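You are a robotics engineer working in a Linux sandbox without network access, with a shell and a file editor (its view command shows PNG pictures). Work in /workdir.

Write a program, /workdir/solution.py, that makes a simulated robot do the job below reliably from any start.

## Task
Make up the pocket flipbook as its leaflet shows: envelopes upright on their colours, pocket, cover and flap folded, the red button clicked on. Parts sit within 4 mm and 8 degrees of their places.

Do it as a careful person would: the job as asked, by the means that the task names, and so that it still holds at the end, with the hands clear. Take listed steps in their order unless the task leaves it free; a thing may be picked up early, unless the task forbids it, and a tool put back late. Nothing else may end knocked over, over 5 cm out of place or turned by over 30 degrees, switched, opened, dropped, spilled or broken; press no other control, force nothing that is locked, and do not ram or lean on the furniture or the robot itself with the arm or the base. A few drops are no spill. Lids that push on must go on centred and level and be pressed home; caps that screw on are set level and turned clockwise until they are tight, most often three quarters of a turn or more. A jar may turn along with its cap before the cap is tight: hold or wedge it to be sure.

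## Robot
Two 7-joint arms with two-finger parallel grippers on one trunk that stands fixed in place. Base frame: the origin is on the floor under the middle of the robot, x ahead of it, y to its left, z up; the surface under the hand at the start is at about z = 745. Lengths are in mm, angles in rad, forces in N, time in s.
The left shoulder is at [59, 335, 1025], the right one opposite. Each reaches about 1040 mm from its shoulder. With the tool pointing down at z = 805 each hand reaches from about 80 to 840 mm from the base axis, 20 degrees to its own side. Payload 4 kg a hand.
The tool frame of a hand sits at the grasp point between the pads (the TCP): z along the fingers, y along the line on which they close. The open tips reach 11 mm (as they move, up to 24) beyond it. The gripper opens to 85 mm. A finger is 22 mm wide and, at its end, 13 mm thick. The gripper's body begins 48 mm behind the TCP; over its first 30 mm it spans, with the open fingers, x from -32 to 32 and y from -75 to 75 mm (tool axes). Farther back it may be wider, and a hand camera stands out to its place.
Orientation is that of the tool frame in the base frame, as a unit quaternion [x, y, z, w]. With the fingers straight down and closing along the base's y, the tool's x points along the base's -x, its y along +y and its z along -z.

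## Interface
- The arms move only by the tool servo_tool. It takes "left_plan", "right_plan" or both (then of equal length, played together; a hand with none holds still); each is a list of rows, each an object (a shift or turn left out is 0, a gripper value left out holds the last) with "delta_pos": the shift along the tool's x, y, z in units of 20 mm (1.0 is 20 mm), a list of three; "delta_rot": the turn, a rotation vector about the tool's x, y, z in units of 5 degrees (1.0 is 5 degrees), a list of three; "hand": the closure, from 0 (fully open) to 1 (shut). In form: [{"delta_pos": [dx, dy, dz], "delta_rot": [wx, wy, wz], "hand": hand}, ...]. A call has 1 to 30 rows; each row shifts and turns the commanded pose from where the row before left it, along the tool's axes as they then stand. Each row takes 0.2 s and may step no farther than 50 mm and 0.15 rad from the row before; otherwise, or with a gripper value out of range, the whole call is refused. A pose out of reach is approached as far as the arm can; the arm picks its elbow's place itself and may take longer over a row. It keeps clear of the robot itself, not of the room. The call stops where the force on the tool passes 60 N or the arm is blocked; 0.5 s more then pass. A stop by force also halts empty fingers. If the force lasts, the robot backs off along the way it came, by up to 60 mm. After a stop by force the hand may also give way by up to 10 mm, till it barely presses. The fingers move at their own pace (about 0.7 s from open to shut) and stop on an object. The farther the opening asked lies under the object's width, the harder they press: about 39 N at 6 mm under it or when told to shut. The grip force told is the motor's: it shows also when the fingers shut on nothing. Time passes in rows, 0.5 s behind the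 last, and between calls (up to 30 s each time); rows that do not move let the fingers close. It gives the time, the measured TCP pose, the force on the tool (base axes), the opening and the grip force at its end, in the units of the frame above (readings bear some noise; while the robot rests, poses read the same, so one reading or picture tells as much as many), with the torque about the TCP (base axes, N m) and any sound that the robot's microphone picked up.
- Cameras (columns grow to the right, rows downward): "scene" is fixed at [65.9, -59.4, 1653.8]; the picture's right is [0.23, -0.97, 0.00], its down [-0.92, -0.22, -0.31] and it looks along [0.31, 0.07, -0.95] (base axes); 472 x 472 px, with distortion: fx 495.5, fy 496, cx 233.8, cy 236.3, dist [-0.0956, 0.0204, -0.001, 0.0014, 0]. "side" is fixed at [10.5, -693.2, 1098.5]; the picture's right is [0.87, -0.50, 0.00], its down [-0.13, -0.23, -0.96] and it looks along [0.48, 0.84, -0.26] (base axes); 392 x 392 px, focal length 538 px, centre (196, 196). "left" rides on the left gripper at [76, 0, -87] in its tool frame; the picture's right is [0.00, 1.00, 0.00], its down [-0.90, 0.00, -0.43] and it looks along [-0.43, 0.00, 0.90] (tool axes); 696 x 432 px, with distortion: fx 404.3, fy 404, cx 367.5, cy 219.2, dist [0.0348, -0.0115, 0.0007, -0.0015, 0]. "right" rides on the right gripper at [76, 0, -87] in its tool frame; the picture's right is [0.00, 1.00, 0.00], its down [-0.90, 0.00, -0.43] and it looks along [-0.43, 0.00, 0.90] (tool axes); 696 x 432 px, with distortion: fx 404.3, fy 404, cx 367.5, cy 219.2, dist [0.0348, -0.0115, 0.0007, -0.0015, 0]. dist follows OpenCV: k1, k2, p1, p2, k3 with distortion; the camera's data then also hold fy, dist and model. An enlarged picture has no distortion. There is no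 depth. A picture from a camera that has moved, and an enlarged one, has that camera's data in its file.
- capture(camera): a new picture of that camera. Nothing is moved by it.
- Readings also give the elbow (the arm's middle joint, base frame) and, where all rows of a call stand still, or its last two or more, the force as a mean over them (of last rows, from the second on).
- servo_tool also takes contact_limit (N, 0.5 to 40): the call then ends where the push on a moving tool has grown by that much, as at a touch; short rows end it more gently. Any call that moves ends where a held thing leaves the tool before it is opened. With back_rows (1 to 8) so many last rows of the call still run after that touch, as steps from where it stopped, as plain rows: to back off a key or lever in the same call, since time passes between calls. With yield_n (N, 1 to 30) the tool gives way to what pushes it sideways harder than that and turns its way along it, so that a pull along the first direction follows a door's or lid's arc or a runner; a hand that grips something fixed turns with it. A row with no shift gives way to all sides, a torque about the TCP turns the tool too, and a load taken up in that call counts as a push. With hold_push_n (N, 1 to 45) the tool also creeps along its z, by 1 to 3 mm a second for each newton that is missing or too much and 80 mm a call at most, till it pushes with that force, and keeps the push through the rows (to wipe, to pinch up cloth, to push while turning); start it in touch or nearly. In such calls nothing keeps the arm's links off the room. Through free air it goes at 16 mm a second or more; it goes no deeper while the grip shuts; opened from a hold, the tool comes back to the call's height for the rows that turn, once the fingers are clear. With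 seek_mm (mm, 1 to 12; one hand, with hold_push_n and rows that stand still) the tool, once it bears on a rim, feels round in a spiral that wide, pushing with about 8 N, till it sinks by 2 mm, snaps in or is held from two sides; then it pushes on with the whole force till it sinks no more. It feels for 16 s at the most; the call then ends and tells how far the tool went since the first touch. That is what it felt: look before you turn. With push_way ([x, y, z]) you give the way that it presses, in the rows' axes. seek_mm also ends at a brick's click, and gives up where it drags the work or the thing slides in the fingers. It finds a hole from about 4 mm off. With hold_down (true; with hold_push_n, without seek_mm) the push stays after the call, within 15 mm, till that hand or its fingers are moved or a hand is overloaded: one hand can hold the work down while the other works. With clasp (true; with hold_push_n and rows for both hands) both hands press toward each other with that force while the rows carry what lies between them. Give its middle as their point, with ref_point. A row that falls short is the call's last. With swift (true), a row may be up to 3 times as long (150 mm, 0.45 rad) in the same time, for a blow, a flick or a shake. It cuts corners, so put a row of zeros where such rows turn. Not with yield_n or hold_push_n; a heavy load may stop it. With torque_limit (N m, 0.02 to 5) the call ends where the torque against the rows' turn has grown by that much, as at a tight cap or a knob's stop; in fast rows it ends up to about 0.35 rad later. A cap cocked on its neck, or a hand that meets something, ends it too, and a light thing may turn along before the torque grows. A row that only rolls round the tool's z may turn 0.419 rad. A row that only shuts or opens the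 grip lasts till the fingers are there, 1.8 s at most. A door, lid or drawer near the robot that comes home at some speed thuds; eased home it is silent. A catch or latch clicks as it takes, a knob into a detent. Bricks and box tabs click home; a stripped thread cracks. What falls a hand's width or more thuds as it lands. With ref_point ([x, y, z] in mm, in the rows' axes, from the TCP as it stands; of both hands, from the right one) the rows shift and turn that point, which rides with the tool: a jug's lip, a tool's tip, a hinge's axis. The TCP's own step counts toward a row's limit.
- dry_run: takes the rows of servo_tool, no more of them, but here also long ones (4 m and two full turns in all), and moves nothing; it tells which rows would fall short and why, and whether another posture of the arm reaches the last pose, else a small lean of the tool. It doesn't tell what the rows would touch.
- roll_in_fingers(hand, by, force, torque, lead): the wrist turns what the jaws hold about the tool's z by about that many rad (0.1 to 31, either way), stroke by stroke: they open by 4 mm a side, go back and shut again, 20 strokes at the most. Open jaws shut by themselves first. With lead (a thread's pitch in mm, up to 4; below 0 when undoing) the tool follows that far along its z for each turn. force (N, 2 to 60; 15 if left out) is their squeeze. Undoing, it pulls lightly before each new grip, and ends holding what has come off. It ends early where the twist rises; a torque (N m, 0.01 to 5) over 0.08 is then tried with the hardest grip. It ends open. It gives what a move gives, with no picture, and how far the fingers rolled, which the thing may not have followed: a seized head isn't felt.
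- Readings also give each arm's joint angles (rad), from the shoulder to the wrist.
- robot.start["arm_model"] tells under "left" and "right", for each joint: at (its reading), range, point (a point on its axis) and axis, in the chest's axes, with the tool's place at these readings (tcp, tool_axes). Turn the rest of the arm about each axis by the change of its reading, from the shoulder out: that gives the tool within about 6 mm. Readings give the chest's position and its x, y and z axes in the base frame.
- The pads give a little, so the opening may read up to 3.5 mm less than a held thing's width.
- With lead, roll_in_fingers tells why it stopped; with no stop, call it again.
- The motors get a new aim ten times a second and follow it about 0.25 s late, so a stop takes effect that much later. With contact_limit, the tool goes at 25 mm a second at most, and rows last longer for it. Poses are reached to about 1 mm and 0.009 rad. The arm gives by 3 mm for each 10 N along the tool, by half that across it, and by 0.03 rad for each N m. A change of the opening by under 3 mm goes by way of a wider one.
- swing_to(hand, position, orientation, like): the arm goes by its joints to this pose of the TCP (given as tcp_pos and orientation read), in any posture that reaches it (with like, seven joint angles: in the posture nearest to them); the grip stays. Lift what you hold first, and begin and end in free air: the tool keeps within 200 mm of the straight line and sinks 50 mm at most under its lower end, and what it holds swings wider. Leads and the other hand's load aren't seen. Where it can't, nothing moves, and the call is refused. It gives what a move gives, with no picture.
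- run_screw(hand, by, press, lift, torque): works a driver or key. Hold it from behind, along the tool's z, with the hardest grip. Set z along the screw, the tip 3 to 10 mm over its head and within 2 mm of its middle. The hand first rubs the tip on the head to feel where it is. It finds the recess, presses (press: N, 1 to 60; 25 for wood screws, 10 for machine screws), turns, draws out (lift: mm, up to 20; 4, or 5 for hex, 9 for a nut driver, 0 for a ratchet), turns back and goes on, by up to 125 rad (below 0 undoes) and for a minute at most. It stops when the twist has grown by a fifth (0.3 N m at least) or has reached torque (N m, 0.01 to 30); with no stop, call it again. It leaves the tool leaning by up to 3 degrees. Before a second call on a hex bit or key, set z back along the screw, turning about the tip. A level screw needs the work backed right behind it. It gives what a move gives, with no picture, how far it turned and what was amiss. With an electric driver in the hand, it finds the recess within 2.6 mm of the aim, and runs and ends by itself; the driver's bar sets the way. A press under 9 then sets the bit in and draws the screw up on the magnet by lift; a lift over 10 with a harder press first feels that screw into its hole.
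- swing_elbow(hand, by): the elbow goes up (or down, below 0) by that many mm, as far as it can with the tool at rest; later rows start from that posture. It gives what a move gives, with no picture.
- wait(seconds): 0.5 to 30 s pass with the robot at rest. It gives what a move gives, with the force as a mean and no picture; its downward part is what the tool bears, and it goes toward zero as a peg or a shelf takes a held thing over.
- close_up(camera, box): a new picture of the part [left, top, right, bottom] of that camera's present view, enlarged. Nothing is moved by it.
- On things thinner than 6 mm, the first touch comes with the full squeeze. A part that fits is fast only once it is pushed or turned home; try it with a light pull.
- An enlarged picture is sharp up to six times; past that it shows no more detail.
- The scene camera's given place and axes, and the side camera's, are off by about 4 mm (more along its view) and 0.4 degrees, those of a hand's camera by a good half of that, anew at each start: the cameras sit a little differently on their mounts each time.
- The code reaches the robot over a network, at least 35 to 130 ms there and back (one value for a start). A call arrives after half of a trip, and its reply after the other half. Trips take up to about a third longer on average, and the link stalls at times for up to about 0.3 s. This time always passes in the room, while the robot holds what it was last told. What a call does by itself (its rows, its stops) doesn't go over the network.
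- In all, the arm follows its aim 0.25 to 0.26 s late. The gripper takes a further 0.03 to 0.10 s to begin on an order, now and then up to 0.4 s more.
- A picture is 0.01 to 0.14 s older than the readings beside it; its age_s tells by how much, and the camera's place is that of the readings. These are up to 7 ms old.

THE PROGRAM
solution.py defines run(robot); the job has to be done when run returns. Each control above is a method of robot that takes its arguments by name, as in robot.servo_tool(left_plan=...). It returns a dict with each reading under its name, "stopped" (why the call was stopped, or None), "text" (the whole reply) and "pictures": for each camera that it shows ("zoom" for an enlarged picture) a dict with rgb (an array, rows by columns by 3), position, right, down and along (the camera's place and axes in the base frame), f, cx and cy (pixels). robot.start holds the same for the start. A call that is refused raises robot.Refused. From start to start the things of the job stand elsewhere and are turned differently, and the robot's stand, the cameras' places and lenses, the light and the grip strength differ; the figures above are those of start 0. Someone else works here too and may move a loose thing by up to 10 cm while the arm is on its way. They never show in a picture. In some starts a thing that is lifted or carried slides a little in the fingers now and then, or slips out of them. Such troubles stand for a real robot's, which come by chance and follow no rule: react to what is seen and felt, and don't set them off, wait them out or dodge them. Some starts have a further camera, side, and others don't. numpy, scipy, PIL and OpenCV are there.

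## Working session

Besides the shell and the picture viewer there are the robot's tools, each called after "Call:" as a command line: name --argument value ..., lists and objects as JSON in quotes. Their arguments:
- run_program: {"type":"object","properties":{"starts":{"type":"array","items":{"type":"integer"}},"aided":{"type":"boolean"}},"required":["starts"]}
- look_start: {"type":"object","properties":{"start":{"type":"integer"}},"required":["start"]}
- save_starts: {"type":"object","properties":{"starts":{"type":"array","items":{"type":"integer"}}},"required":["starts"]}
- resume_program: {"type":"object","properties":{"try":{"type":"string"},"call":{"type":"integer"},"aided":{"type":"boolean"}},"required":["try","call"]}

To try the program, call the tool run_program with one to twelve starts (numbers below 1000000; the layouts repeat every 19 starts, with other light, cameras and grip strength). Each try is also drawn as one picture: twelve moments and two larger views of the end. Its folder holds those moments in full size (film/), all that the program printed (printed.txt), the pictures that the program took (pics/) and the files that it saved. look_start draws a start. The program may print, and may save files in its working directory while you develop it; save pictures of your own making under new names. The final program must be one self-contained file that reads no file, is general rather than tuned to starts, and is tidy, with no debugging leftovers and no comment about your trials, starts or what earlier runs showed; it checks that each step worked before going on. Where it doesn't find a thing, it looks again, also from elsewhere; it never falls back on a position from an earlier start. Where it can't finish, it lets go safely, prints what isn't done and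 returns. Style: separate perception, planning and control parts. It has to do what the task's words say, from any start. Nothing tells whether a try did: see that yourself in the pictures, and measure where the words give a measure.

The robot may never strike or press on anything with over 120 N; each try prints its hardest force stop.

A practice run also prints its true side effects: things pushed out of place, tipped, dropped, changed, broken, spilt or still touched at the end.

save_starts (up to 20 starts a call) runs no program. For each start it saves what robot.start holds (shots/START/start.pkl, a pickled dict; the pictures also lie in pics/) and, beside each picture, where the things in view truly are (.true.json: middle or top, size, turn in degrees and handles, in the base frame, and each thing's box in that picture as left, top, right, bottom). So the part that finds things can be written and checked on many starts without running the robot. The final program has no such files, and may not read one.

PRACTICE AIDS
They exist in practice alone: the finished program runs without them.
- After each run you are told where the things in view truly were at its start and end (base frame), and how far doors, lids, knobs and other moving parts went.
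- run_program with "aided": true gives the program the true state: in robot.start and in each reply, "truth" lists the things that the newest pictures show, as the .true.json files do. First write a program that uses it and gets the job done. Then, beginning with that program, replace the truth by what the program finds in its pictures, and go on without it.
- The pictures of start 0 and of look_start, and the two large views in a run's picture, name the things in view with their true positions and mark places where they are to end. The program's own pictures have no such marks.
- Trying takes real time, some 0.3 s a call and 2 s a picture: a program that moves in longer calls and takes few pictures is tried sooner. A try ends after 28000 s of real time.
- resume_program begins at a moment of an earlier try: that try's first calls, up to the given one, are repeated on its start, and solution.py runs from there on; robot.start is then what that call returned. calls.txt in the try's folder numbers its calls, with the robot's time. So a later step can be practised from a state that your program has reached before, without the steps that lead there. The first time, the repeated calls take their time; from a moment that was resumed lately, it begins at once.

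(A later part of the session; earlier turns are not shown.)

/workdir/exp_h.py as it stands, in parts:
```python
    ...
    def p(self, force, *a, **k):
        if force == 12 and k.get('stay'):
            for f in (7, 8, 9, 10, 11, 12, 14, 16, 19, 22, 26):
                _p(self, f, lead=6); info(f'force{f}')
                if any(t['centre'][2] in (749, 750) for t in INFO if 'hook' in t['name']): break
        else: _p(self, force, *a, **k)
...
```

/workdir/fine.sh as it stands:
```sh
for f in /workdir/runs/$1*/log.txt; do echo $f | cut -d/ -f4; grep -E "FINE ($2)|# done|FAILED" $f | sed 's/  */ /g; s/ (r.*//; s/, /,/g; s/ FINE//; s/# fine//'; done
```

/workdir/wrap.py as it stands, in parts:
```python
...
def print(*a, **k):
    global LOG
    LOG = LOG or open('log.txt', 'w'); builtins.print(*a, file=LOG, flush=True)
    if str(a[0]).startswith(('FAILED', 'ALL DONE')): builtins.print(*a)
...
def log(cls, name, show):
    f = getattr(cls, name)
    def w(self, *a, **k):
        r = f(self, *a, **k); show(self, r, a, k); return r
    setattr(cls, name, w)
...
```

```bash
cd /workdir && grep -l FINE runs/*/log.txt | tr '\n' ' '; echo; sh fine.sh 090 square_gusset | head -90
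```

```text
runs/080_start131/log.txt runs/080_start135/log.txt runs/080_start136/log.txt runs/080_start143/log.txt runs/081_start133/log.txt runs/081_start134/log.txt runs/081_start137/log.txt runs/081_start138/log.txt runs/082_start139/log.txt runs/082_start140/log.txt runs/082_start141/log.txt runs/082_start142/log.txt runs/082_start144/log.txt runs/082_start145/log.txt runs/090_start164/log.txt runs/090_start165/log.txt runs/090_start166/log.txt runs/090_start167/log.txt runs/090_start168/log.txt runs/090_start169/log.txt runs/091_start170/log.txt runs/091_start172/log.txt runs/091_start173/log.txt runs/091_start174/log.txt runs/091_start175/log.txt runs/091_start176/log.txt runs/091_start177/log.txt runs/092_start171/log.txt runs/092_start178/log.txt runs/092_start179/log.txt runs/092_start180/log.txt runs/092_start182/log.txt runs/092_start183/log.txt runs/092_start184/log.txt runs/092_start185/log.txt runs/092_start186/log.txt runs/093_start181/log.txt 
090_start164
 # done6 g93 p88 s0 c4 w1 f22 [0.5 0.7 0. ] -0.5 0
 # done7 g92 p88 s88 c92 w-0 f-0 [ 3. -0.6 -1. ] 0.5 0
 # done8 g92 p88 s89 c91 w90 f92 [1.2 0.5 0. ] 0.5 0
 # done9 g92 p88 s90 c91 w89 f92 [3.1 1.1 0. ] 0.5 0
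 # done10 [ 3.4 -3. 0. ] -0.5 0
090_start165
 # done6 g110 p71 s1 c4 w1 f22 [-0.4 0.1 0. ] -0.2 0
 # done7 g112 p67 s90 c90 w0 f-0 [-0.6 3.1 -1. ] -0.2 0
 # done8 g112 p67 s93 c87 w87 f94 [0.8 0.4 0. ] -0.2 0
 # done9 g112 p67 s94 c86 w87 f94 [0.8 0.4 0. ] -0.2 0
 # done10 [ 0. -2.7 0. ] -0.2 0
090_start166
 # done6 g103 p78 s0 c4 w0 f22 [0.3 0.8 0. ] -0.1 0
 # done7 g105 p74 s84 c96 w0 f-0 [ 0.3 0.8 -1. ] -0.1 0
 # done8 g106 p74 s86 c95 w88 f94 [1.6 0.3 0. ] -0.1 0
 # done9 g106 p74 s87 c93 w86 f94 [2.6 0.2 0. ] -0.1 0
 # done10 [ 2.5 -1.8 0. ] -1.1 0
090_start167
 # done6 g86 p96 s0 c4 w1 f22 [ 0.4 -0.1 0. ] 0.1 0
 # done7 g85 p94 s86 c94 w0 f-0 [ 2.5 -0.8 -1. ] 0.1 0
 # done8 g85 p95 s89 c91 w87 f94 [2.8 1. 0. ] 0.1 0
 # done9 g85 p95 s91 c89 w86 f95 [2.8 1. 0. ] 0.1 0
 # done10 [ 3. -0.9 0. ] 0.1 0
090_start168
 # done6 g95 p86 s0 c4 w1 f22 [0.8 0.7 0. ] -0.4 0
 # done7 g95 p84 s84 c96 w0 f-0 [ 1.8 0.9 -1. ] -0.4 0
 # done8 g95 p84 s84 c96 w90 f91 [2.3 0.7 0. ] -0.4 0
 # done9 g95 p84 s84 c96 w90 f91 [2.1 1.7 0. ] -0.4 0
 # done10 [ 2.4 -0.2 0. ] -0.4 0
090_start169
 # done6 g104 p77 s0 c4 w1 f22 [0.4 0.9 0. ] -0.6 0
 # done7 g105 p74 s81 c99 w0 f-0 [ 0.6 -0. -1. ] -0.6 0
 # done8 g106 p74 s82 c99 w89 f92 [2.3 0.6 0. ] -0.6 0
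 # done9 g106 p74 s83 c97 w88 f93 [2. 1.6 0. ] -0.6 0
 # done10 [ 3.7 -1.1 0. ] -0.6 0
```

```bash
cd /workdir && cat src/a_geom.py; cat src/d_hand.py
```

```text
"""Makes up the pocket flipbook: envelopes, pocket, cover, flap and button.

The parts of this file: geometry and dimensions, perception, planning, control, and the job's steps.
Lengths are in mm, angles in degrees (joints in rad), forces in N.
"""
from contextlib import suppress
from functools import lru_cache, partial
from itertools import product, takewhile

import cv2
import numpy as np
from scipy.optimize import least_squares
from scipy.spatial import ConvexHull, cKDTree
from scipy.spatial.transform import Rotation

# ======================================================================== geometry and dimensions

U, V, UP = np.eye(3)
TABLE = 745.0

FULL_OPEN = 85.5
PAD = 6.35

ENVELOPE = (62.0, 44.0)
HALF_ENVELOPE = np.divide(ENVELOPE, 2)
ENVELOPE_THICK = 3.0
SNOWFLAKE = np.array([0.0, 9.0, ENVELOPE_THICK])
REST_TOP = 13.0
CARD_TOP, SHUT_COVER, SHUT_FLAP = 1.2, 10.3, 12.5
PIN = np.array([19.0, 0.0, 18.7])
PIN_BALL = 0.8
BUTTON_RADIUS, BUTTON_HEIGHT, BUTTON_SEAT = 8.6, 12.0, 12.6
BUTTON_PROFILE = [(0, 0), (0, 9.3), (0.8, 10.6), (2.5, 11.5), (5, 12)]
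LEAFLET_WIDTH, LEAFLET_HEIGHT, LEAFLET_LEAN, LEAFLET_DOUBT = 420.0, 265.0, 32.0, 3.0


class Failed(Exception):
    """A step could not be done."""


def turn(axis, degrees):
    axis = np.asarray(axis, float)
    return Rotation.from_rotvec(axis / np.linalg.norm(axis) * np.radians(degrees)).as_matrix()


def angle_between(axes, other):
    return Rotation.from_matrix(axes.T @ other).magnitude()


def heading(degrees):
    a = np.radians(degrees)
    return np.array([np.cos(a), np.sin(a), 0.0])


def wrap(degrees):
    return (degrees + 180.0) % 360.0 - 180.0


def unit(vectors):
    return vectors / np.linalg.norm(vectors, axis=-1, keepdims=True)


def cross(a, b):
    """np.cross for two single vectors, and much quicker."""
    return np.array([a[1] * b[2] - a[2] * b[1], a[2] * b[0] - a[0] * b[2], a[0] * b[1] - a[1] * b[0]])


class Frame:
    """A frame on the table, level unless a normal is given: u to the thing's right, v toward its top, z up."""

    def __init__(self, x, y, yaw, height=0.0, normal=UP):
        self.origin = np.array([x, y, TABLE + height], float)
        self.yaw, self.height, self.normal = float(wrap(yaw)), height, normal
        self.u = unit(cross(heading(yaw + 90), normal))
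        self.v = cross(normal, self.u)
        self.rot = np.column_stack([self.u, self.v, normal])

    def at(self, points):
        return self.origin + np.asarray(points, float) @ self.rot.T

    def local(self, points):
        return (np.asarray(points, float) - self.origin) @ self.rot

    def pose(self, pose):
        """A tool pose (position, axes) given in this frame, in the base frame."""
        return self.at(pose[0]), self.rot @ pose[1]

    def local_pose(self, pose):
        return self.local(pose[0]), self.rot.T @ pose[1]

    def moved(self, u, v, yaw=0.0, height=None):
        return Frame(*self.at([u, v, 0])[:2], self.yaw + yaw, self.height if height is None else height)

    def offset(self, other):
        """How far another frame lies from this one, and by how much it is turned."""
        return np.linalg.norm((other.origin - self.origin)[:2]), abs(wrap(other.yaw - self.yaw))

    def near(self, other, distance, degrees, height=np.inf):
        return np.all(np.less((*self.offset(other), abs(other.height - self.height)), (distance, degrees, height)))


class Fold:
    """A panel that hangs on the book's back by a narrow strip, with a score on either side of the strip."""

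    def __init__(self, azimuth, hinge, strip, length):
        self.azimuth, self.hinge, self.strip, self.length = azimuth, hinge, strip, length
        self.out = heading(azimuth)

    def along(self, angle):
        """The direction from the hinge to the edge of a panel that is lifted by this angle."""
        return self.out * np.cos(np.radians(angle)) + UP * np.sin(np.radians(angle))

    def point(self, strip_angle, angle, reach, side, face=-0.5):
        """A point `reach` up the panel, `side` along its hinge and `face` off its middle toward the inside."""
        root = self.out * self.hinge + self.strip * self.along(strip_angle) + 0.5 * UP
        return root + reach * self.along(angle) + face * self.along(angle + 90) + side * np.abs(np.cross(UP, self.out))

    def arc(self, start, end, count, radius=None):
        """The shifts of the panel's edge, or of another radius, as it is lifted in so many steps between two angles."""
        points = (radius or self.length) * np.array([self.along(angle) for angle in np.linspace(start, end, count + 1)])
        return points[1:] - points[0]


CIRCLE = np.array([heading(angle) for angle in range(0, 360, 8)])
POCKET = Fold(-90, 60.0, 4.7, 36.0)
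COVER = Fold(180, 43.0, 8.7, 83.0)
FLAP = Fold(0, 43.0, 10.8, 36.0)
POCKET_ANGLE, FLAP_ANGLE = 20.0, 22.0
COLOURS = ("red", "cream", "blue", "green")
LABELS = {**{colour: colour + " envelope" for colour in COLOURS}, "button": "button"}
HANDS = ("left", "right")


def slot(colour, cover_angle):
    """The middle of a colour's frame in the open book."""
    side = 31.0 if colour in ("red", "blue") else -31.0
    if colour in ("blue", "cream"):
        return np.array([0.0, side, CARD_TOP])
    return COVER.point(0, cover_angle, 41.5, side, CARD_TOP - 0.5)


def corners(width, depth):
    return np.array([[-1, -1, 0], [1, -1, 0], [1, 1, 0], [-1, 1, 0]]) * [width / 2, depth / 2, 0]


def sheet(width, depth, height):
    """Points all over a level rectangle."""
    u, v = np.meshgrid(*(np.linspace(-size / 2, size / 2, int(size / 1.5)) for size in (width, depth)))
    return np.column_stack([u.ravel(), v.ravel(), np.full(u.size, height)])


def open_book_top():
    """Points all over the open book, in its frame, with the cover down as it is under a finger."""
    x, y = (axis.reshape(-1, 1) for axis in np.meshgrid(np.linspace(0, 1, 25), np.linspace(-1, 1, 60)))
    return np.vstack([sheet(188, 120, CARD_TOP) - 40.5 * U,
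                      FLAP.point(0, FLAP_ANGLE, FLAP.length * x, (45 - 7 * x ** 4) * y, 0.7),
                      POCKET.point(0, POCKET_ANGLE, POCKET.length * x, 27.5 * x + (39 - 29.5 * x) * y, 0.7),
                      PIN * U + 5 * CIRCLE + 8.5 * UP, PIN + 1.9 * CIRCLE])


def closed_book_top():
    """Points all over the closed book, in its frame."""
    return np.vstack([sheet(2 * COVER.hinge, 2 * POCKET.hinge, SHUT_COVER),
                      sheet(FLAP.length, 90, SHUT_FLAP) + (FLAP.hinge - FLAP.length / 2) * U])


def resting_plane(envelope, ground):
    """The plane (normal, offset) in which an envelope comes to rest, if let down on the table and these points."""
    under = np.all(np.abs(envelope.local(ground)[:, :2]) < HALF_ENVELOPE, 1)
    foot = envelope.at(corners(*ENVELOPE)) * [1, 1, 0] + TABLE * UP
    planes = ConvexHull(np.vstack([ground[under], foot, foot - 5 * UP])).equations
    planes = planes[planes[:, 2] > 0.5]
    plane = planes[((planes[:, :2] @ envelope.origin[:2] + planes[:, 3]) / planes[:, 2]).argmax()]
    return plane[:3], -plane[3]


def box_points(x, y, z, gap):
    grids = [np.linspace(a, b, int(abs(b - a) / gap) + 2) for a, b in (x, y, z)]
    points = np.stack(np.meshgrid(*grids, indexing="ij"), -1)
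    shell = np.ones(points.shape[:3], bool)
    shell[1:-1, 1:-1, 1:-1] = False
    return points[shell]


def tube_points(radius, z, gap):
    angles = np.linspace(0, 2 * np.pi, int(2 * np.pi * radius / gap))
    return np.array([[radius * np.cos(a), radius * np.sin(a), k]
                     for a in angles for k in np.linspace(*z, int(abs(z[1] - z[0]) / gap) + 2)])


@lru_cache(None)
def hand_points(width):
    """Points on the skin of the gripper, its camera and the wrist, in the tool's axes."""
    tip, half = tip_reach(width), width / 2
    finger = np.vstack([
        box_points((-11, 11), (half, half + PAD), (tip - 38, tip), 4),
        box_points((-11, 11), (half + PAD, half + 13), (tip - 38, tip - 6.5), 4),
        box_points((-14.5, 14.5), (half, min(half + 33, 75)), (tip - 61, tip - 33), 7),
        box_points((-19, 19), (0, half / 2 + 17), (-70, tip - 58), 8),
        box_points((-14, 14), (58, 75), (-70, -33), 7),
        box_points((-14, 14), (40, 70), (-95, -70), 8)])
    return np.vstack([
        finger, finger * [1, -1, 1], box_points((-19, 19), (-42, 42), (-100, -50), 10),
        tube_points(38, (-165, -98), 12), tube_points(42, (-260, -165), 14), tube_points(50, (-360, -260), 16),
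        box_points((-55, -30), (-18, 18), (-122, -80), 10), box_points((65, 100), (-16, 16), (-118, -82), 9),
        box_points((35, 70), (-6, 6), (-125, -103), 10), box_points((35, 80), (-50, 50), (-163, -135), 12)])


def skin(pose, width):
    return pose[0] + hand_points(round(width)) @ pose[1].T
```

```bash
cd /workdir && for f in runs/092*/log.txt runs/093*/log.txt; do echo $f | cut -d/ -f2; grep -E "FINE square_gusset|# done6|# done9" $f | sed 's/  */ /g; s/ (r.*//; s/, /,/g; s/ FINE square_gusset r//; s/# fine//; s/ s[-0-9]* c.*f[-0-9]*//' | cut -c1-120 | awk 'NR<=4 || NR%3==0 || /done/'; done | head -100; sed -n 1,60p src/c_kin.py
```

```text
092_start171
 [32.19,-78.7,0.7] other [-7.51,34.98] F [-0.2,0.0,0.3]  g10 p76 [ 1.1 -0.3 0. ] 0.1 0
 [32.54,-73.15,0.58] other [-7.49,35.08] F [-0.8,-6.7,2.9]  g12 p93 [ 1.1 -0.3 0. ] 0.1 0
 [32.73,-72.78,1.38] other [-7.37,35.15] F [-0.3,-6.5,-0.7]  g24 p80 [ 1.1 -0.3 0. ] 0.1 0
 [32.67,-71.23,3.18] other [-7.37,35.15] F [1.9,-5.7,1.4]  g56 p49 [ 1.1 -0.3 0. ] 0.1 0
 [32.74,-69.6,3.98] other [-7.37,35.15] F [-0.2,-4.6,1.8]  g78 p27 [ 1.1 -0.3 0. ] 0.1 0
 # done6 g84 p98 [0.8 0. 0. ] 0.0 0
 # done9 g83 p97 [2.6 0.7 0. ] 0.0 0
092_start178
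 [33.05,-79.16,0.46] other [-8.02,35.8] F [0.6,-0.4,0.1]  g10 p76 [ 0.8 -0.2 0. ] 0.1 0
 [33.76,-71.92,0.78] other [-7.86,36.82] F [1.2,-5.3,0.6]  g13 p93 [0.5 0.8 0. ] 0.1 0
 [33.66,-71.64,1.58] other [-7.86,36.82] F [1.4,-6.4,-1.0]  g26 p80 [0.5 0.8 0. ] 0.1 0
 [33.57,-69.65,3.98] other [-7.86,36.82] F [1.2,-4.7,1.4]  g66 p39 [0.5 0.8 0. ] 0.1 0
 [33.56,-68.17,4.38] other [-7.77,36.85] F [0.6,-5.3,-0.3]  g83 p23 [0.5 0.8 0. ] 0.1 0
 # done6 g82 p99 [ 0.4 -0.5 0. ] 0.1 0
 # done9 g78 p101 [ 2.7 -0.8 0. ] -0.9 0
092_start179
 [31.95,-78.65,0.5] other [-7.46,35.53] F [-0.6,-0.5,0.8]  g10 p73 [0.6 0.9 0. ] 0.3 0
 [32.54,-70.46,0.58] other [-7.02,35.99] F [1.2,-7.2,1.1]  g11 p94 [1.5 2. 0. ] 0.3 0
 [32.54,-69.65,1.98] other [-6.87,36.41] F [1.1,-5.4,0.2]  g30 p76 [1.5 2. 0. ] 0.3 0
 [32.74,-68.92,3.18] other [-6.87,36.41] F [3.3,-5.4,0.9]  g48 p57 [1.5 2. 0. ] 0.3 0
 [32.48,-66.84,4.28] other [-6.77,36.42] F [-0.3,-3.5,1.1]  g78 p27 [1.5 2. 0. ] 0.3 0
 # done6 g82 p99 [ 0.3 -0.3 0. ] 0.1 0
 # done9 g79 p101 [ 2.2 -1.5 0. ] 0.1 0
092_start180
 [34.24,-78.47,0.41] other [-8.15,35.23] F [-0.3,-0.3,-0.1]  g10 p74 [0.7 1. 0. ] 0.5 0
 [33.45,-70.77,0.78] other [-8.03,35.76] F [0.1,-5.2,0.7]  g15 p91 [0.6 2. 0. ] 0.5 0
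 [33.56,-70.15,1.18] other [-7.91,36.28] F [0.8,-5.1,-0.9]  g20 p85 [1.6 2.1 0. ] 0.5 0
 [33.65,-68.72,3.18] other [-7.91,36.28] F [0.7,-5.4,-0.2]  g53 p52 [1.6 2.1 0. ] 0.5 0
 [33.64,-66.6,4.08] other [-7.92,36.38] F [-0.2,-4.0,-1.0]  g79 p26 [1.6 2.1 0. ] 0.5 0
 # done6 g81 p100 [-0.4 0.5 0. ] 0.3 0
 # done9 g76 p104 [2.3 2. 0. ] -0.7 0
092_start181
092_start182
 [34.06,-78.84,0.28] other [-7.38,35.48] F [-0.1,-1.0,0.6]  g10 p73 [0.4 0.6 0. ] -0.5 0
 [33.89,-71.3,0.58] other [-7.38,35.48] F [-0.4,-6.8,2.1]  g13 p94 [0.3 1.6 0. ] -0.5 0
 [34.66,-70.08,1.68] other [-7.19,35.89] F [-0.1,-5.0,1.1]  g29 p78 [0.3 1.6 0. ] 0.5 0
 [34.63,-68.98,3.28] other [-7.19,35.89] F [-0.1,-4.7,1.0]  g59 p47 [0.3 1.6 0. ] 0.5 0
 [34.39,-67.28,3.98] other [-7.19,35.99] F [0.1,-4.1,1.8]  g81 p25 [0.3 1.6 0. ] 0.5 0
 # done6 g95 p86 [0.5 0.1 0. ] 0.6 0
 # done9 g97 p82 [3.2 0.1 0. ] -0.4 0
092_start183
 [34.47,-78.63,0.47] other [-7.08,36.22] F [-0.5,-0.2,0.5]  g10 p74 [0.7 0.6 0. ] 0.3 0
 [33.78,-69.55,0.58] other [-7.1,37.9] F [2.9,-6.6,1.5]  g11 p96 [0.1 2.5 0. ] 0.3 0
 [34.13,-69.33,1.98] other [-7.07,38.12] F [1.3,-6.3,-0.1]  g30 p77 [0.1 2.5 0. ] 0.3 0
 [34.07,-67.88,3.58] other [-7.07,38.12] F [0.8,-4.8,0.5]  g60 p47 [0.1 2.5 0. ] 0.3 0
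 [33.88,-65.73,4.28] other [-7.07,38.12] F [1.2,-3.7,1.1]  g86 p21 [0.1 2.5 0. ] 0.3 0
 # done6 g93 p88 [-0.2 -0.8 0. ] 0.5 0
 # done9 g92 p88 [2.6 0.2 0. ] -0.5 0
092_start184
 [32.01,-79.23,0.47] other [-7.17,35.25] F [0.5,-0.2,0.7]  g10 p73 [1.8 1.1 0. ] -0.1 0
 [32.72,-71.31,0.58] other [-7.09,35.56] F [0.6,-6.4,2.3]  g12 p93 [1.8 1.1 0. ] -0.1 0
 [33.08,-70.69,1.58] other [-6.94,36.27] F [0.1,-4.2,-0.5]  g25 p80 [1.7 2.1 0. ] -0.1 0
 [33.4,-69.56,2.78] other [-6.85,36.38] F [-0.0,-5.2,0.7]  g46 p58 [1.7 2.1 0. ] -0.1 0
 [33.34,-67.16,4.18] other [-6.75,36.38] F [1.0,-4.1,0.7]  g79 p26 [1.7 2.1 0. ] -0.1 0
 # done6 g89 p92 [-0.4 0.1 0. ] -0.1 0
 # done9 g90 p90 [ 3.3 -0.2 0. ] -0.1 0
092_start185
 [32.42,-78.57,0.66] other [-7.19,35.57] F [-0.1,-0.4,0.5]  g10 p74 [0.8 1.3 0. ] -0.1 0
 [33.12,-71.21,0.38] other [-7.19,35.57] F [0.1,-5.7,2.3]  g12 p94 [0.8 1.3 0. ] -0.1 0
 [33.6,-70.14,1.38] other [-6.97,35.86] F [0.1,-6.1,0.2]  g24 p83 [0.8 1.3 0. ] -0.1 0
 [33.68,-69.04,3.18] other [-6.97,35.86] F [1.1,-5.2,1.8]  g55 p51 [0.8 1.3 0. ] -0.1 0
 [33.47,-67.72,3.98] other [-6.86,35.95] F [2.1,-4.4,1.2]  g75 p30 [0.8 1.3 0. ] -0.1 0
 # done6 g79 p102 [-0.6 -0.1 0. ] 0.4 0
 # done9 g76 p104 [ 1.6 -0.5 0. ] -0.6 0
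092_start186
 [33.29,-78.8,0.28] other [-7.27,34.96] F [0.2,-0.8,0.9]  g10 p74 [1.3 1.1 0. ] -0.2 0
 [34.08,-71.45,0.58] other [-7.28,35.06] F [0.8,-6.8,2.2]  g12 p94 [1.3 1.1 0. ] -0.2 0
 [34.65,-70.27,1.58] other [-7.25,35.67] F [0.7,-5.5,-0.3]  g25 p81 [1.2 2.1 0. ] -0.2 0
 [34.71,-69.15,3.08] other [-7.17,35.78] F [1.9,-4.6,1.0]  g52 p54 [1.2 2.1 0. ] -0.2 0
 [34.54,-67.66,3.98] other [-7.18,35.88] F [0.7,-4.4,-0.3]  g76 p30 [1.2 2.1 0. ] -0.2 0
 [34.71,-66.64,4.28] other [-7.08,35.89] F [0.9,-4.1,-1.0]  g88 p18 [1.2 2.1 0. ] -0.2 0
 # done6 g88 p93 [0.3 0.2 0. ] 0.3 0
 # done9 g88 p92 [ 2.8 -0.3 0. ] 0.3 0
093_start181


# ======================================================================== planning

def tool(roll=0.0, lean=0.0, toward=0.0):
    """Tool axes. Roll 0 closes along u with the camera toward -v; the wrist leans toward an azimuth."""
    return turn(heading(toward + 90), lean) @ turn(UP, 90 + roll) @ np.diag([-1.0, 1.0, -1.0])


def tip_reach(width):
    """How far the fingertips stand out beyond the TCP at this opening."""
    return float(np.interp(width, [0, 20, 43, 60, 73, 85], [24, 24, 22.1, 19, 15.3, 10.8]))


def tips_at(point, axes, width=0.0):
    """The pose that has the middle between the fingertips at a point."""
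    return np.asarray(point, float) - axes[:, 2] * tip_reach(width), axes


def lowest_tip(axes):
    """From the TCP to the lowest spot of the shut fingertips."""
    corners = np.array([[x, y, tip_reach(0)] for x in (-8, 8) for y in (-PAD, PAD)]) @ axes.T
    return corners[corners[:, 2] < corners[:, 2].min() + 0.3].mean(0)


def pressing(point, axes):
    """The pose in which the shut fingers bear on a point from above."""
    return np.asarray(point, float) - lowest_tip(axes), axes


def raised(pose, by):
    return pose[0] + by * UP, pose[1]


def backed(pose, by):
    """A pose drawn back along the fingers."""
    return pose[0] - by * pose[1][:, 2], pose[1]




class Kinematics:
    """One arm's joints: exact forward model, and postures from its ideal shoulder-elbow-wrist form."""

    def __init__(self, model, chest):
        self.at = np.array(model["at"])
        self.range = np.array(model["range"])
        self.points = np.array(model["point"]) + chest
        self.axes = np.array(model["axis"])
        self.axes /= np.linalg.norm(self.axes, axis=1)[:, None]
        self.tcp = np.array(model["tcp"]) + chest
        self.rot = Rotation.from_matrix(np.array(model["tool_axes"]).T).as_matrix()
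        tcp, self.rot_zero, points, axes = self.forward(np.zeros(7))
        self.signs = np.sign([axes[i][1 if i % 2 else 2] for i in range(7)])
        self.shoulder = np.array([points[0][0], points[0][1], points[1][2]])
        self.upper, self.fore, self.hand = np.diff([points[1][2], points[3][2], points[5][2], tcp[2]])
        self.outward = np.sign(self.shoulder[1])

    def forward(self, joints):
        rot, shift, points, axes = np.eye(3), np.zeros(3), [], []
```

```bash
cd /workdir && cat > /tmp/g.py <<'E'
import re,glob,numpy as np
for f in sorted(glob.glob('runs/09[123]*/log.txt')):
    t=open(f).read()
    L=re.findall(r'FINE square_gusset r \[([^\]]*)\] other \[([^\]]*)\] F \[([^\]]*)\] +# fine g(\d+) p(\d+)',t)
    d=re.findall(r'# done[69] g(\d+) p(\d+)',t)
    if len(L)<3: continue
    A=np.array([[*map(float,(l[0]+','+l[1]+','+l[2]).split(',')),float(l[3]),float(l[4])] for l in L])
    tr=A[:,1]-A[:,4]; tr-=tr[1]
    print(f.split('/')[1], 'g0',A[1,8],'F0',A[1,6],'| end travel %.2f dz %.2f F %.1f Fz %.1f g %d sum %d'%(tr[-1],A[-1,2]-A[1,2],A[-1,6],A[-1,7],A[-1,8],A[-1,8]+A[-1,9]),'pred %.0f'%np.degrees(np.arccos((4.6-tr[-1])/4.7)),d)
E
python /tmp/g.py; sed -n '/^== 6/,/^== 7/p' runs/109_start24/log.txt | cut -c1-150
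```

```text
091_start170 g0 10.0 F0 -6.6 | end travel 4.33 dz 4.90 F -3.5 Fz -2.4 g 90 sum 105 pred 87 [('89', '92'), ('88', '92')]
091_start172 g0 10.0 F0 -7.3 | end travel 4.40 dz 3.70 F -3.8 Fz -1.2 g 95 sum 105 pred 88 [('95', '87'), ('96', '84')]
091_start173 g0 12.0 F0 -6.3 | end travel 4.47 dz 3.80 F -3.8 Fz 1.5 g 92 sum 106 pred 88 [('89', '92'), ('88', '92')]
091_start174 g0 12.0 F0 -6.3 | end travel 4.31 dz 3.80 F -3.7 Fz 1.8 g 93 sum 105 pred 86 [('96', '85'), ('100', '80')]
091_start175 g0 13.0 F0 -4.8 | end travel 4.31 dz 3.50 F -4.4 Fz 1.1 g 89 sum 105 pred 86 [('91', '90'), ('90', '90')]
091_start176 g0 12.0 F0 -6.9 | end travel 4.70 dz 3.70 F -4.0 Fz -2.9 g 96 sum 105 pred 91 [('100', '82'), ('100', '80')]
091_start177 g0 12.0 F0 -6.5 | end travel 4.08 dz 3.70 F -3.1 Fz 1.4 g 90 sum 106 pred 84 [('95', '86'), ('97', '83')]
092_start171 g0 12.0 F0 -6.7 | end travel 3.99 dz 3.40 F -4.5 Fz 1.7 g 86 sum 105 pred 83 [('84', '98'), ('83', '97')]
092_start178 g0 13.0 F0 -5.3 | end travel 3.82 dz 3.60 F -3.6 Fz 0.6 g 84 sum 105 pred 80 [('82', '99'), ('78', '101')]
092_start179 g0 11.0 F0 -7.2 | end travel 3.91 dz 3.90 F -4.1 Fz -2.5 g 86 sum 105 pred 82 [('82', '99'), ('79', '101')]
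092_start180 g0 15.0 F0 -5.2 | end travel 3.86 dz 3.60 F -3.4 Fz -2.2 g 83 sum 105 pred 81 [('81', '100'), ('76', '104')]
092_start182 g0 13.0 F0 -6.8 | end travel 4.71 dz 3.70 F -3.9 Fz 0.8 g 95 sum 106 pred 91 [('95', '86'), ('97', '82')]
092_start183 g0 11.0 F0 -6.6 | end travel 4.04 dz 3.90 F -3.7 Fz -1.3 g 93 sum 106 pred 83 [('93', '88'), ('92', '88')]
092_start184 g0 12.0 F0 -6.4 | end travel 3.83 dz 3.80 F -4.4 Fz -1.4 g 87 sum 105 pred 81 [('89', '92'), ('90', '90')]
092_start185 g0 12.0 F0 -5.7 | end travel 3.81 dz 3.70 F -4.7 Fz 1.4 g 84 sum 106 pred 80 [('79', '102'), ('76', '104')]
092_start186 g0 12.0 F0 -6.8 | end travel 3.98 dz 3.70 F -4.1 Fz -1.0 g 88 sum 106 pred 82 [('88', '93'), ('88', '92')]
== 6 the pocket @call 303 t=626
 306 travel<view_of l grip  [-446.2 -103.1  264.2] F [-0.  0.  0.] w84.8/0
 308 see button True (276.7,117.8,0.0,h0) err [-0.7  0.2] 149.0 z4 t0
 310 book True (383.7,-25.1,-96.1,h0) 0.6 err [ 0.  -0.7] 0.1 z8 t0
 button_place [-130.9 -120. ] None
 311 travel<approach l grip  [-30.4  -1.2 124.8] F [ 0.  1. -0.] w0.0/24
   snowflake [1.  0.1 0. ]
 offset 1.0
 315 hold<fold_pocket l touch True [-3.4 34.6  4.4] F [ 1. -0.  1.] w0.0/24
 316 hold<fold_pocket l press  [-3.  35.1  2.2] F [-3. -3. 19.] w0.0/24
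 323 lift_pocket<sweep_pocket r touch True [  31.8 -109.2    2.8] F [-1. -0. -1.] w0.0/21
 324 lift_pocket<sweep_pocket r press  [ 31.8 -98.   17.9] F [ 1. -1.  0.] w0.0/22
 325 sweep_pocket<fold_pocket r follow False [ 31.6 -79.7   4.2] F [-1. -0. -0.] w0.0/21
 326 square_gusset<sweep_pocket r touch True [ 31.3 -79.1   0.6] F [ 0. -0. -1.] w0.0/22
 327 square_gusset<sweep_pocket r press  [ 32.2 -72.4   0.7] F [-1. -6.  1.] w0.0/22
 328 square_gusset<sweep_pocket r press  [ 32.6 -71.5   1.1] F [-0. -6. -1.] w0.0/22
 329 square_gusset<sweep_pocket r press  [ 32.8 -70.3   3.5] F [-0. -5.  0.] w0.0/21
 330 square_gusset<sweep_pocket r press  [ 32.7 -69.2   4.3] F [ 2. -5.  1.] w0.0/21
 333 sweep_pocket<fold_pocket r follow False [ 26.9 -27.3  15.6] F [-1.  1.  1.] w0.0/21
 334 hold<sweep_pocket r touch True [ 25.2 -27.8   6.7] F [1. 1. 1.] w0.0/22
 335 hold<sweep_pocket r press  [ 25.4 -28.3   5.6] F [ 2. -0. 21.] w0.0/20
 338 travel<view_of l grip  [-25.1  36.2  57.4] F [-0. -0.  0.] w84.7/0
 340 book True (385.2,-25.5,-96.1,h0) 4.6 err [ 0.5 -0.1] 0.1 z8 t0
   shows_pocket_folded True
   # done6 g80 p101 s0 c4 w0 f13 [ 0.5 -0.1  0. ] 0.1 0 (r42.4 v31.4 n2.2 t-0) (r42.9 v-31.0 n2.1 t-0)
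== 7 the cover @call 342 t=704
```

```bash
cd /workdir && cat > /tmp/g.py <<'E'
import re,glob,sys,numpy as np
for f in sorted(glob.glob(f'runs/{sys.argv[1]}*/log.txt')):
    t=open(f).read()
    L=re.findall(r'FINE square_gusset r \[([^\]]*)\] other \[([^\]]*)\] F \[([^\]]*)\] +# fine g(\d+) p(\d+)',t)
    d=re.findall(r'# done[69] g(\d+) p(\d+)',t)
    if len(L)<3: continue
    A=np.array([[*map(float,(l[0]+','+l[1]+','+l[2]).split(',')),float(l[3]),float(l[4])] for l in L])
    tr=A[:,1]-A[:,4]; tr-=tr[1]
    print(f.split('/')[1][-3:], ' '.join('%.2f/%d'%(a,g) for a,g in zip(tr[2:],A[2:,8])),[x[0] for x in d])
E
python /tmp/g.py '09[123]'; grep -n "gusset\|GUSSET" -r src | grep -v '"""'; sed -n 1,400p src/f_find.py
```

```text
170 0.09/26 1.00/54 2.61/75 3.21/83 3.61/87 3.71/88 4.33/90 ['89', '88']
172 -0.22/22 1.08/47 2.19/66 2.80/77 3.29/82 3.48/83 4.40/95 ['95', '96']
173 0.00/20 1.94/59 2.04/60 2.14/61 2.43/70 3.02/77 3.32/80 4.47/92 ['89', '88']
174 0.50/24 1.70/57 3.31/79 3.81/85 4.31/93 ['96', '100']
175 0.07/20 1.29/49 3.19/74 3.41/77 3.77/83 4.31/89 ['91', '90']
176 0.49/37 1.90/59 2.09/62 2.50/71 3.21/80 3.92/88 4.01/90 4.01/90 4.70/96 ['100', '100']
177 0.06/19 0.99/48 2.65/72 3.19/79 3.42/83 4.08/90 ['95', '97']
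171 0.30/24 1.85/56 2.36/71 3.48/78 3.99/86 ['84', '83']
178 0.28/26 2.27/66 3.50/81 3.72/83 3.82/84 ['82', '78']
179 0.39/30 1.12/48 2.90/75 3.19/78 3.91/86 ['82', '79']
180 0.10/20 1.53/53 3.16/72 3.55/79 3.86/83 ['81', '76']
182 0.81/29 1.91/59 2.21/62 3.51/81 3.51/81 4.71/95 ['95', '97']
183 0.00/30 1.45/60 3.51/84 3.60/86 3.79/90 4.04/93 ['93', '92']
184 -0.09/25 0.93/46 2.24/67 3.33/79 3.53/80 3.83/87 ['89', '90']
185 0.78/24 1.88/55 2.61/70 3.11/75 3.81/84 ['79', '76']
186 0.57/25 1.58/52 2.57/69 2.97/76 3.58/82 3.67/82 3.98/88 ['88', '88']
src/x_dev.py:38:        print(tag,' '.join(f'{k[0]}{d[k]:.0f}' for k in ('gusset','pocket','spine','cover','wing','flap') if k in d),*(bk[0] if bk else ()),'FL',np.round(s.L.force@s.B.rot),'FR',np.round(s.R.force@s.B.rot),flush=True)
src/f_job.py:279:        self.square_gusset()
src/f_job.py:294:    def square_gusset(self):
src/f_job.py:304:            if travel() < GUSSET_LIFTED:
src/f_job.py:307:            if travel() < GUSSET_UPRIGHT:
src/d_plan.py:95:GUSSET_LIFTED, GUSSET_UPRIGHT = 1.7, 3.95


# ======================================================================== the job's steps

class Finder:
    """Moves the cameras to find the things, and keeps where each was last seen."""

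    def __init__(self, robot, body, room):
        self.body, self.room, self.eyes = body, room, Eyes(robot, body.arms)
        self.book, self.cover_angle, self.shut = None, 5.0, False
        self.things, self.lifted = {}, set()

    def slot(self, colour):
        u, v, z = slot(colour, self.cover_angle)
        return self.book.moved(u, v, 0, z)

    def ground(self, name):
        """Points on top of all that a thing may lie on or beside."""
        book, blocks = self.book.at(closed_book_top() if self.shut else open_book_top()), list(self.room.rests)
        for other in set() if self.shut else set(LABELS) - {name}:
            if other == "button":
                blocks += button_blocks(self.things[other])
            elif other in self.lifted:
                blocks += envelope_blocks([self.book.moved(*slot(other, 0)[:2], 0, CARD_TOP)])
            else:
                blocks += envelope_blocks([self.things[other]])
        return np.vstack([book] + [frame.at(sheet(2 * width, 2 * depth, top)) for frame, width, depth, top in blocks])

    def overviews(self, hands):
        """Views of the whole table: the scene camera's, then those of the free hands from high up."""
        arms = [self.body.arms[hand] for hand in hands]
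        for arm in arms:
            self.body.park(arm)
        yield self.eyes.view("scene")
        for arm in arms:
            for x in (320, 480):
                self.body.travel(arm, [looking_at([x, 190 * arm.model.outward], 180, 315)], FULL_OPEN)
                yield self.eyes.view(arm.name)
            self.body.park(arm)

    def search_book(self, bare=False):
        for view in self.overviews(self.body.arms):
            book = spot_book(view, [450, 0], 400, bare)
            if book:
                self.room.leaflet = spot_leaflet(view, book) or self.room.leaflet
                return book
        raise Failed("the book was not found")

    def guesses(self, name, hands):
        """Where a thing may be: where it was, then wherever something like it shows; no place more than twice."""
        tried = [self.things[name]] if self.things[name] else []
        yield from list(tried)
        for view in self.overviews(hands):
            for _ in range(2):
                refuted = [place for place in tried if sum(place.offset(other)[0] < 30 for other in tried) > 1]
                if thing := spot(name, view, self.book.origin, 400, self.room.leaflet, refuted):
                    tried.append(thing)
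                    yield thing

    def calibrate(self, arm):
        """Find how a hand's camera sits, by looking at the book with the hand turned and leaning."""
        for turned in (0, 30, -30):
            views = []
            for pose in calibration_poses(arm.model.outward, turned):
                with suppress(Failed):
                    self.body.travel(arm, [self.book.pose(pose)], FULL_OPEN)
                    views.append(self.eyes.view(arm.name))
            rough = [book for view in views[:1] + views[-1:] if (book := spot_book(view, self.book.origin, 250))]
            found = len(views) > 1 and rough and measure_camera(views, rough)
            if found:
                self.book, self.eyes.corrections[arm.name] = found
                return self.body.park(arm)
            self.book = rough[-1] if rough else self.search_book()
        raise Failed(f"the {arm.name} camera does not show the book clearly")

    def survey(self):
        """Calibrate the cameras on the book, and find all the things."""
        self.book = self.search_book(bare=True)
        for arm in self.body.arms.values():
            self.calibrate(arm)
        view = self.eyes.view("scene")
        rough = spot_book(view, self.book.origin, 180, bare=True)
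        if rough and rough.offset(self.book)[0] < 25:
            self.eyes.corrections["scene"][:3] = self.book.origin - rough.origin
            view.position += self.book.origin - rough.origin
        self.room.leaflet = spot_leaflet(view, self.book) or self.room.leaflet
        for name in LABELS:
            self.things[name] = spot(name, view, self.book.origin, 400, self.room.leaflet)
        for name in LABELS:
            self.find(name)
        self.room.furnish(self.book, [self.things[colour] for colour in COLOURS], self.things["button"])

    def see_book(self, view):
        """Measure the open book in a view; True if it shows."""
        found = measure_book(view, self.book, self.cover_angle)
        if found:
            self.book, self.cover_angle = found
        return bool(found)

    def see(self, name, view):
        """Measure an envelope or the button in a view, where it was or else near by; True if it shows."""
        def measure(guess):
            if name == "button":
                button = measure_button(view, Frame(*guess.origin[:2], 0))
                return standing(view, button, self.ground(name)) if button and name in self.lifted else button
            if name in self.lifted:
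                self.see_book(view)
                return measure_fallen(view, name, guess.origin, self.ground(name))
            return measure_envelope(view, name, guess)

        found = measure(self.things[name])
        if not found and (rough := spot(name, view, self.things[name].origin, 180, self.room.leaflet)):
            found = measure(rough)
        self.things[name] = found or self.things[name]
        return bool(found)

    def still_there(self, name, view):
        """Whether a view from close by shows the thing where it was measured."""
        thing = self.things[name]
        if name == "button":
            found = measure_button(view, thing)
            return bool(found) and found.offset(thing)[0] < 4
        found = find_snowflake(view, name, thing.at(SNOWFLAKE), 8, [thing.normal, UP])
        return found is not None and np.linalg.norm(found - thing.at(SNOWFLAKE)) < 4

    def view_of(self, point, hands, attempt=0):
        """A view from above a point, by the hand that gets there best; from another side at each attempt."""
        holder = self.body.beside(self.body.arms[hands[0]]) if len(hands) == 1 else None
        hand, pose = self.body.planner.look(point, hands, (180, 225, 135, 270, 90)[attempt % 5], holder)
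        self.body.travel(self.body.make_way(hand, hands), [pose], FULL_OPEN)
        return self.eyes.view(hand)

    def views_of_book(self, hands):
        return (self.view_of(self.book.at([-30, 0, 0]), hands, attempt) for attempt in range(3))

    def find_book(self):
        if not any(map(self.see_book, self.views_of_book(HANDS))):
            self.book = self.search_book()
            if not any(map(self.see_book, self.views_of_book(HANDS))):
                raise Failed("the book does not show clearly")

    def find(self, name, hands=HANDS):
        for attempt, guess in enumerate(self.guesses(name, hands)):
            self.things[name] = guess
            if self.see(name, self.view_of(guess.origin, hands, attempt)):
                return
        raise Failed(f"the {LABELS[name]} was not found")
```

```bash
cd /workdir && cat > solution.py <<'E'
import numpy as np
from scipy.spatial.transform import Rotation
np.set_printoptions(precision=1, suppress=True, linewidth=200)
def run(robot):
    r = robot.servo_tool(right_plan=[{"delta_pos":[0,0,1.0]}]*8)
    for step, rows in ((0.4,1),(0.2,1),(0.1,1),(0.05,1),(0.0,1),(0.2,4)):
        P=[r["right_tcp_pos"]]
        for _ in range(22):
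            r = robot.servo_tool(right_plan=[{"delta_pos":[step/20/rows,0,0]}]*rows); P.append(r["right_tcp_pos"])
        d=np.diff(P,axis=0); print(step, rows, -d[:,0], 'sd', np.round(d.std(0),2).tolist())
E
```

```text
(no output)
```

Call:
run_program --starts '[19,21]' --aided true

```text
start 19: the program ran to its end; ended at 118 s after 133 calls; force stops 0; side effects: none; picture: runs/110_start19/film.png
truly, at the start (base frame, mm): scored flipbook middle [326.0, 0.0, 755.0], turned -69.0 degrees; hook-backed envelope middle [450.0, 196.0, 759.0], turned -83.0 degrees; hook-backed envelope middle [347.0, -198.0, 759.0], turned -85.0 degrees; hook-backed envelope middle [432.0, -190.0, 759.0], turned -85.0 degrees; hook-backed envelope middle [365.0, 186.0, 759.0], turned -83.0 degrees; closure button middle [485.0, 4.0, 751.0], turned -83.0 degrees; envelope rest middle [390.0, -194.0, 751.0], turned 5.0 degrees; scored flipbook closure flap middle [351.0, -66.0, 752.0], turned to 22.0 degrees (shut 90.0, open 0.0); scored flipbook wing middle [344.0, -45.0, 746.0], turned to -0.0 degrees (shut 90.0, open 0.0); envelope rest middle [407.0, 191.0, 751.0], turned 7.0 degrees; snowy roof middle [372.0, 298.0, 775.0], turned -90.0 degrees; pocket flipbook leaflet middle [636.0, 41.0, 878.0], turned -89.0 degrees; window wall middle [469.0, 330.0, 780.0], turned -90.0 degrees; tall fir half middle [531.0, 310.0, 797.0], turned -90.0 degrees; scored flipbook pocket middle [257.0, -39.0, 751.0], turned to 20.0 degrees (shut 90.0, open 0.0); scored flipbook cover middle [292.0, 87.0, 751.0], turned to 6.9 degrees (shut 90.0, open 0.0)
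truly, at the end (base frame, mm): scored flipbook middle [326.0, 0.0, 755.0], turned -69.0 degrees; hook-backed envelope middle [450.0, 196.0, 759.0], turned -83.0 degrees; hook-backed envelope middle [347.0, -198.0, 759.0], turned -85.0 degrees; hook-backed envelope middle [432.0, -190.0, 759.0], turned -85.0 degrees; hook-backed envelope middle [365.0, 186.0, 759.0], turned -83.0 degrees; closure button middle [485.0, 4.0, 751.0], turned -83.0 degrees; envelope rest middle [390.0, -194.0, 751.0], turned 5.0 degrees; scored flipbook closure flap middle [351.0, -66.0, 752.0], turned to 22.0 degrees (shut 90.0, open 0.0); scored flipbook wing middle [344.0, -45.0, 746.0], turned to -0.0 degrees (shut 90.0, open 0.0); scored flipbook pocket middle [257.0, -39.0, 751.0], turned to 20.0 degrees (shut 90.0, open 0.0); scored flipbook gusset middle [268.0, -23.0, 746.0], turned to -0.0 degrees (shut 90.0, open 0.0); scored flipbook spine middle [308.0, 44.0, 746.0], turned to -0.0 degrees (shut 90.0, open 0.0); pocket flipbook leaflet middle [636.0, 41.0, 878.0], turned -89.0 degrees; scored flipbook cover middle [292.0, 87.0, 751.0], turned to 6.9 degrees (shut 90.0, open 0.0); envelope rest middle [407.0, 191.0, 751.0], turned 7.0 degrees; snowy roof middle [372.0, 298.0, 775.0], turned -90.0 degrees
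truly, parts that move: scored flipbook closure flap turns from 90 (shut) to 0 (open) degrees: 22 at the start, 22 to 22 on the way, 22 at the end; scored flipbook wing turns from 90 (shut) to 0 (open) degrees: -0 at the start, -0 to -0 on the way, -0 at the end; scored flipbook pocket turns from 90 (shut) to 0 (open) degrees: 20 at the start, 20 to 20 on the way, 20 at the end; scored flipbook cover turns from 90 (shut) to 0 (open) degrees: 6.9 at the start, 6.9 to 6.9 on the way, 6.9 at the end; scored flipbook gusset turns from 90 (shut) to 0 (open) degrees: -0 at the start, -0 to -0 on the way, -0 at the end; scored flipbook spine turns from 90 (shut) to 0 (open) degrees: -0 at the start, -0 to -0 on the way, -0 at the end
0.4 1 [-0.1  0.8  0.2  0.9 -0.1  1.  -0.2  0.1  1.4 -0.1  1.5 -0.2 -0.   0.9 -0.2  0.8 -0.1  0.1 -0.   1.   0.5 -0.1] sd [0.55, 0.45, 0.44]
0.2 1 [ 0.9 -0.  -0.  -0.1 -0.  -0.   1.3 -0.  -0.  -0.  -0.   0.2  0.4  0.6 -0.   0.1  0.5 -0.2  0.3 -0.1  0.9 -1.1] sd [0.47, 0.38, 0.57]
0.1 1 [ 0.8 -0.1  0.1 -0.   0.8  0.9 -1.   1.  -0.1 -0.  -0.  -0.   0.2  0.5 -0.1 -0.1 -0.   0.1 -0.   0.2 -0.   0.7] sd [0.44, 0.48, 0.72]
0.05 1 [-0.8  0.1 -0.  -0.7  1.5 -0.1  0.7 -0.1 -0.  -0.  -0.   0.9 -0.1 -0.  -0.  -0.  -0.  -0.  -0.   0.1 -0.2  1.1] sd [0.51, 0.34, 0.32]
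0.0 1 [-0.1 -0.  -0.  -0.   0.1 -0.  -0.  -0.1 -0.  -0.  -0.   0.1 -0.  -0.1 -0.  -0.  -0.   0.1 -0.1 -0.  -0.  -0. ] sd [0.06, 0.02, 0.05]
0.2 4 [-1.   1.5  0.5 -0.7  1.1 -0.1  0.6  0.1  0.7 -0.   1.  -0.2  0.8  0.8 -0.   1.7 -0.3  0.1  0.6  0.9 -0.2  0.3] sd [0.66, 0.62, 0.52]

start 21: the program ran to its end; ended at 119 s after 133 calls; force stops 0; side effects: none; picture: runs/110_start21/film.png
truly, at the start (base frame, mm): scored flipbook middle [360.0, -34.0, 755.0], turned -102.0 degrees; hook-backed envelope middle [371.0, 179.0, 759.0], turned -90.0 degrees; hook-backed envelope middle [322.0, -186.0, 759.0], turned -90.0 degrees; hook-backed envelope middle [408.0, -186.0, 759.0], turned -90.0 degrees; hook-backed envelope middle [285.0, 180.0, 759.0], turned -90.0 degrees; closure button middle [268.0, -116.0, 751.0], turned 43.0 degrees; tall fir half middle [531.0, 310.0, 797.0], turned -90.0 degrees; window wall middle [469.0, 330.0, 780.0], turned -90.0 degrees; gable wall middle [531.0, 394.0, 806.0], turned -90.0 degrees; pocket flipbook leaflet middle [570.0, -16.0, 878.0], turned -95.0 degrees; snowy roof middle [372.0, 298.0, 775.0], turned -90.0 degrees; envelope rest middle [365.0, -186.0, 751.0], turned 0.0 degrees; short fir half middle [469.0, 414.0, 785.0], turned -90.0 degrees; scored flipbook closure flap middle [345.0, -102.0, 752.0], turned to 22.0 degrees (shut 90.0, open 0.0); scored flipbook wing middle [350.0, -81.0, 746.0], turned to -0.0 degrees (shut 90.0, open 0.0); envelope rest middle [328.0, 179.0, 751.0], turned 0.0 degrees
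truly, at the end (base frame, mm): scored flipbook middle [360.0, -34.0, 755.0], turned -102.0 degrees; hook-backed envelope middle [371.0, 179.0, 759.0], turned -90.0 degrees; hook-backed envelope middle [322.0, -186.0, 759.0], turned -90.0 degrees; hook-backed envelope middle [408.0, -186.0, 759.0], turned -90.0 degrees; hook-backed envelope middle [285.0, 180.0, 759.0], turned -90.0 degrees; closure button middle [268.0, -116.0, 751.0], turned 43.0 degrees; envelope rest middle [365.0, -186.0, 751.0], turned 0.0 degrees; scored flipbook closure flap middle [345.0, -102.0, 752.0], turned to 22.0 degrees (shut 90.0, open 0.0); scored flipbook wing middle [350.0, -81.0, 746.0], turned to -0.0 degrees (shut 90.0, open 0.0); pocket flipbook leaflet middle [570.0, -16.0, 878.0], turned -95.0 degrees; scored flipbook gusset middle [299.0, -21.0, 746.0], turned to -0.0 degrees (shut 90.0, open 0.0); scored flipbook pocket middle [280.0, -28.0, 751.0], turned to 20.0 degrees (shut 90.0, open 0.0); scored flipbook spine middle [370.0, 13.0, 746.0], turned to -0.0 degrees (shut 90.0, open 0.0); scored flipbook cover middle [379.0, 58.0, 751.0], turned to 6.9 degrees (shut 90.0, open 0.0); tall fir half middle [531.0, 310.0, 797.0], turned -90.0 degrees; window wall middle [469.0, 330.0, 780.0], turned -90.0 degrees
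truly, parts that move: scored flipbook closure flap turns from 90 (shut) to 0 (open) degrees: 22 at the start, 22 to 22 on the way, 22 at the end; scored flipbook wing turns from 90 (shut) to 0 (open) degrees: -0 at the start, -0 to -0 on the way, -0 at the end; scored flipbook spine turns from 90 (shut) to 0 (open) degrees: -0 at the start, -0 to -0 on the way, -0 at the end; scored flipbook gusset turns from 90 (shut) to 0 (open) degrees: -0 at the start, -0 to -0 on the way, -0 at the end; scored flipbook pocket turns from 90 (shut) to 0 (open) degrees: 20 at the start, 20 to 20 on the way, 20 at the end; scored flipbook cover turns from 90 (shut) to 0 (open) degrees: 6.9 at the start, 6.9 to 6.9 on the way, 6.9 at the end
0.4 1 [-0.1 -0.   1.1 -0.1  0.1  0.9 -0.   1.1 -0.   1.  -0.1  1.1 -0.1 -0.   1.1 -0.2  0.1  1.1 -0.1  1.  -0.1 -0. ] sd [0.53, 0.15, 0.22]
0.2 1 [-0.   1.4 -0.2 -0.3  0.5  0.9 -0.  -0.  -0.   0.6 -0.  -0.   0.1  0.7 -0.2  0.2  0.4 -0.1  1.  -0.1 -0.  -0. ] sd [0.44, 0.56, 0.3]
0.1 1 [-0.  -0.  -0.  -0.   0.1 -0.1  1.2 -0.1  0.1 -0.1 -0.   0.1 -0.1  0.1 -0.1  0.1 -0.  -0.1 -0.  -0.  -0.1  1. ] sd [0.33, 0.26, 0.34]
0.05 1 [-0.1 -0.  -0.  -0.  -0.  -0.  -0.   1.3 -0.1 -0.  -0.  -0.   1.1 -0.1 -0.  -0.  -0.  -0.  -0.  -0.  -0.   1.2] sd [0.42, 0.04, 0.07]
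0.0 1 [-0.1 -0.  -0.  -0.  -0.  -0.  -0.  -0.  -0.  -0.  -0.  -0.  -0.  -0.  -0.  -0.  -0.  -0.  -0.  -0.  -0.  -0. ] sd [0.02, 0.0, 0.02]
0.2 4 [-0.  -0.  -0.   0.7 -0.1  1.  -0.   0.5 -0.   1.  -0.   1.  -0.   0.9  0.2  1.  -0.1 -0.  -0.   1.   0.3  0.1] sd [0.43, 0.35, 0.45]
```

```bash
cd /workdir && cat > solution.py <<'E'
import numpy as np
np.set_printoptions(precision=1, suppress=True, linewidth=200)
def run(robot):
    r = robot.servo_tool(right_plan=[{"delta_pos":[0,0,1.0],"delta_rot":[0.3,0.2,1.5]}]*8)
    for k in range(5):
        r = robot.servo_tool(right_plan=[{"delta_pos":[0.1,0.2,0.1]}]*2)
        for deg in (-2,-4,-8):
            p,j=np.array(r["right_tcp_pos"]),np.array(r["right_joint angles"])
            r = robot.servo_tool(right_plan=[{"delta_rot":[0,0,deg/5]}])
            print(deg, r["right_tcp_pos"]-p, (r["right_joint angles"]-j)*1000)
E
```

```text
(no output)
```

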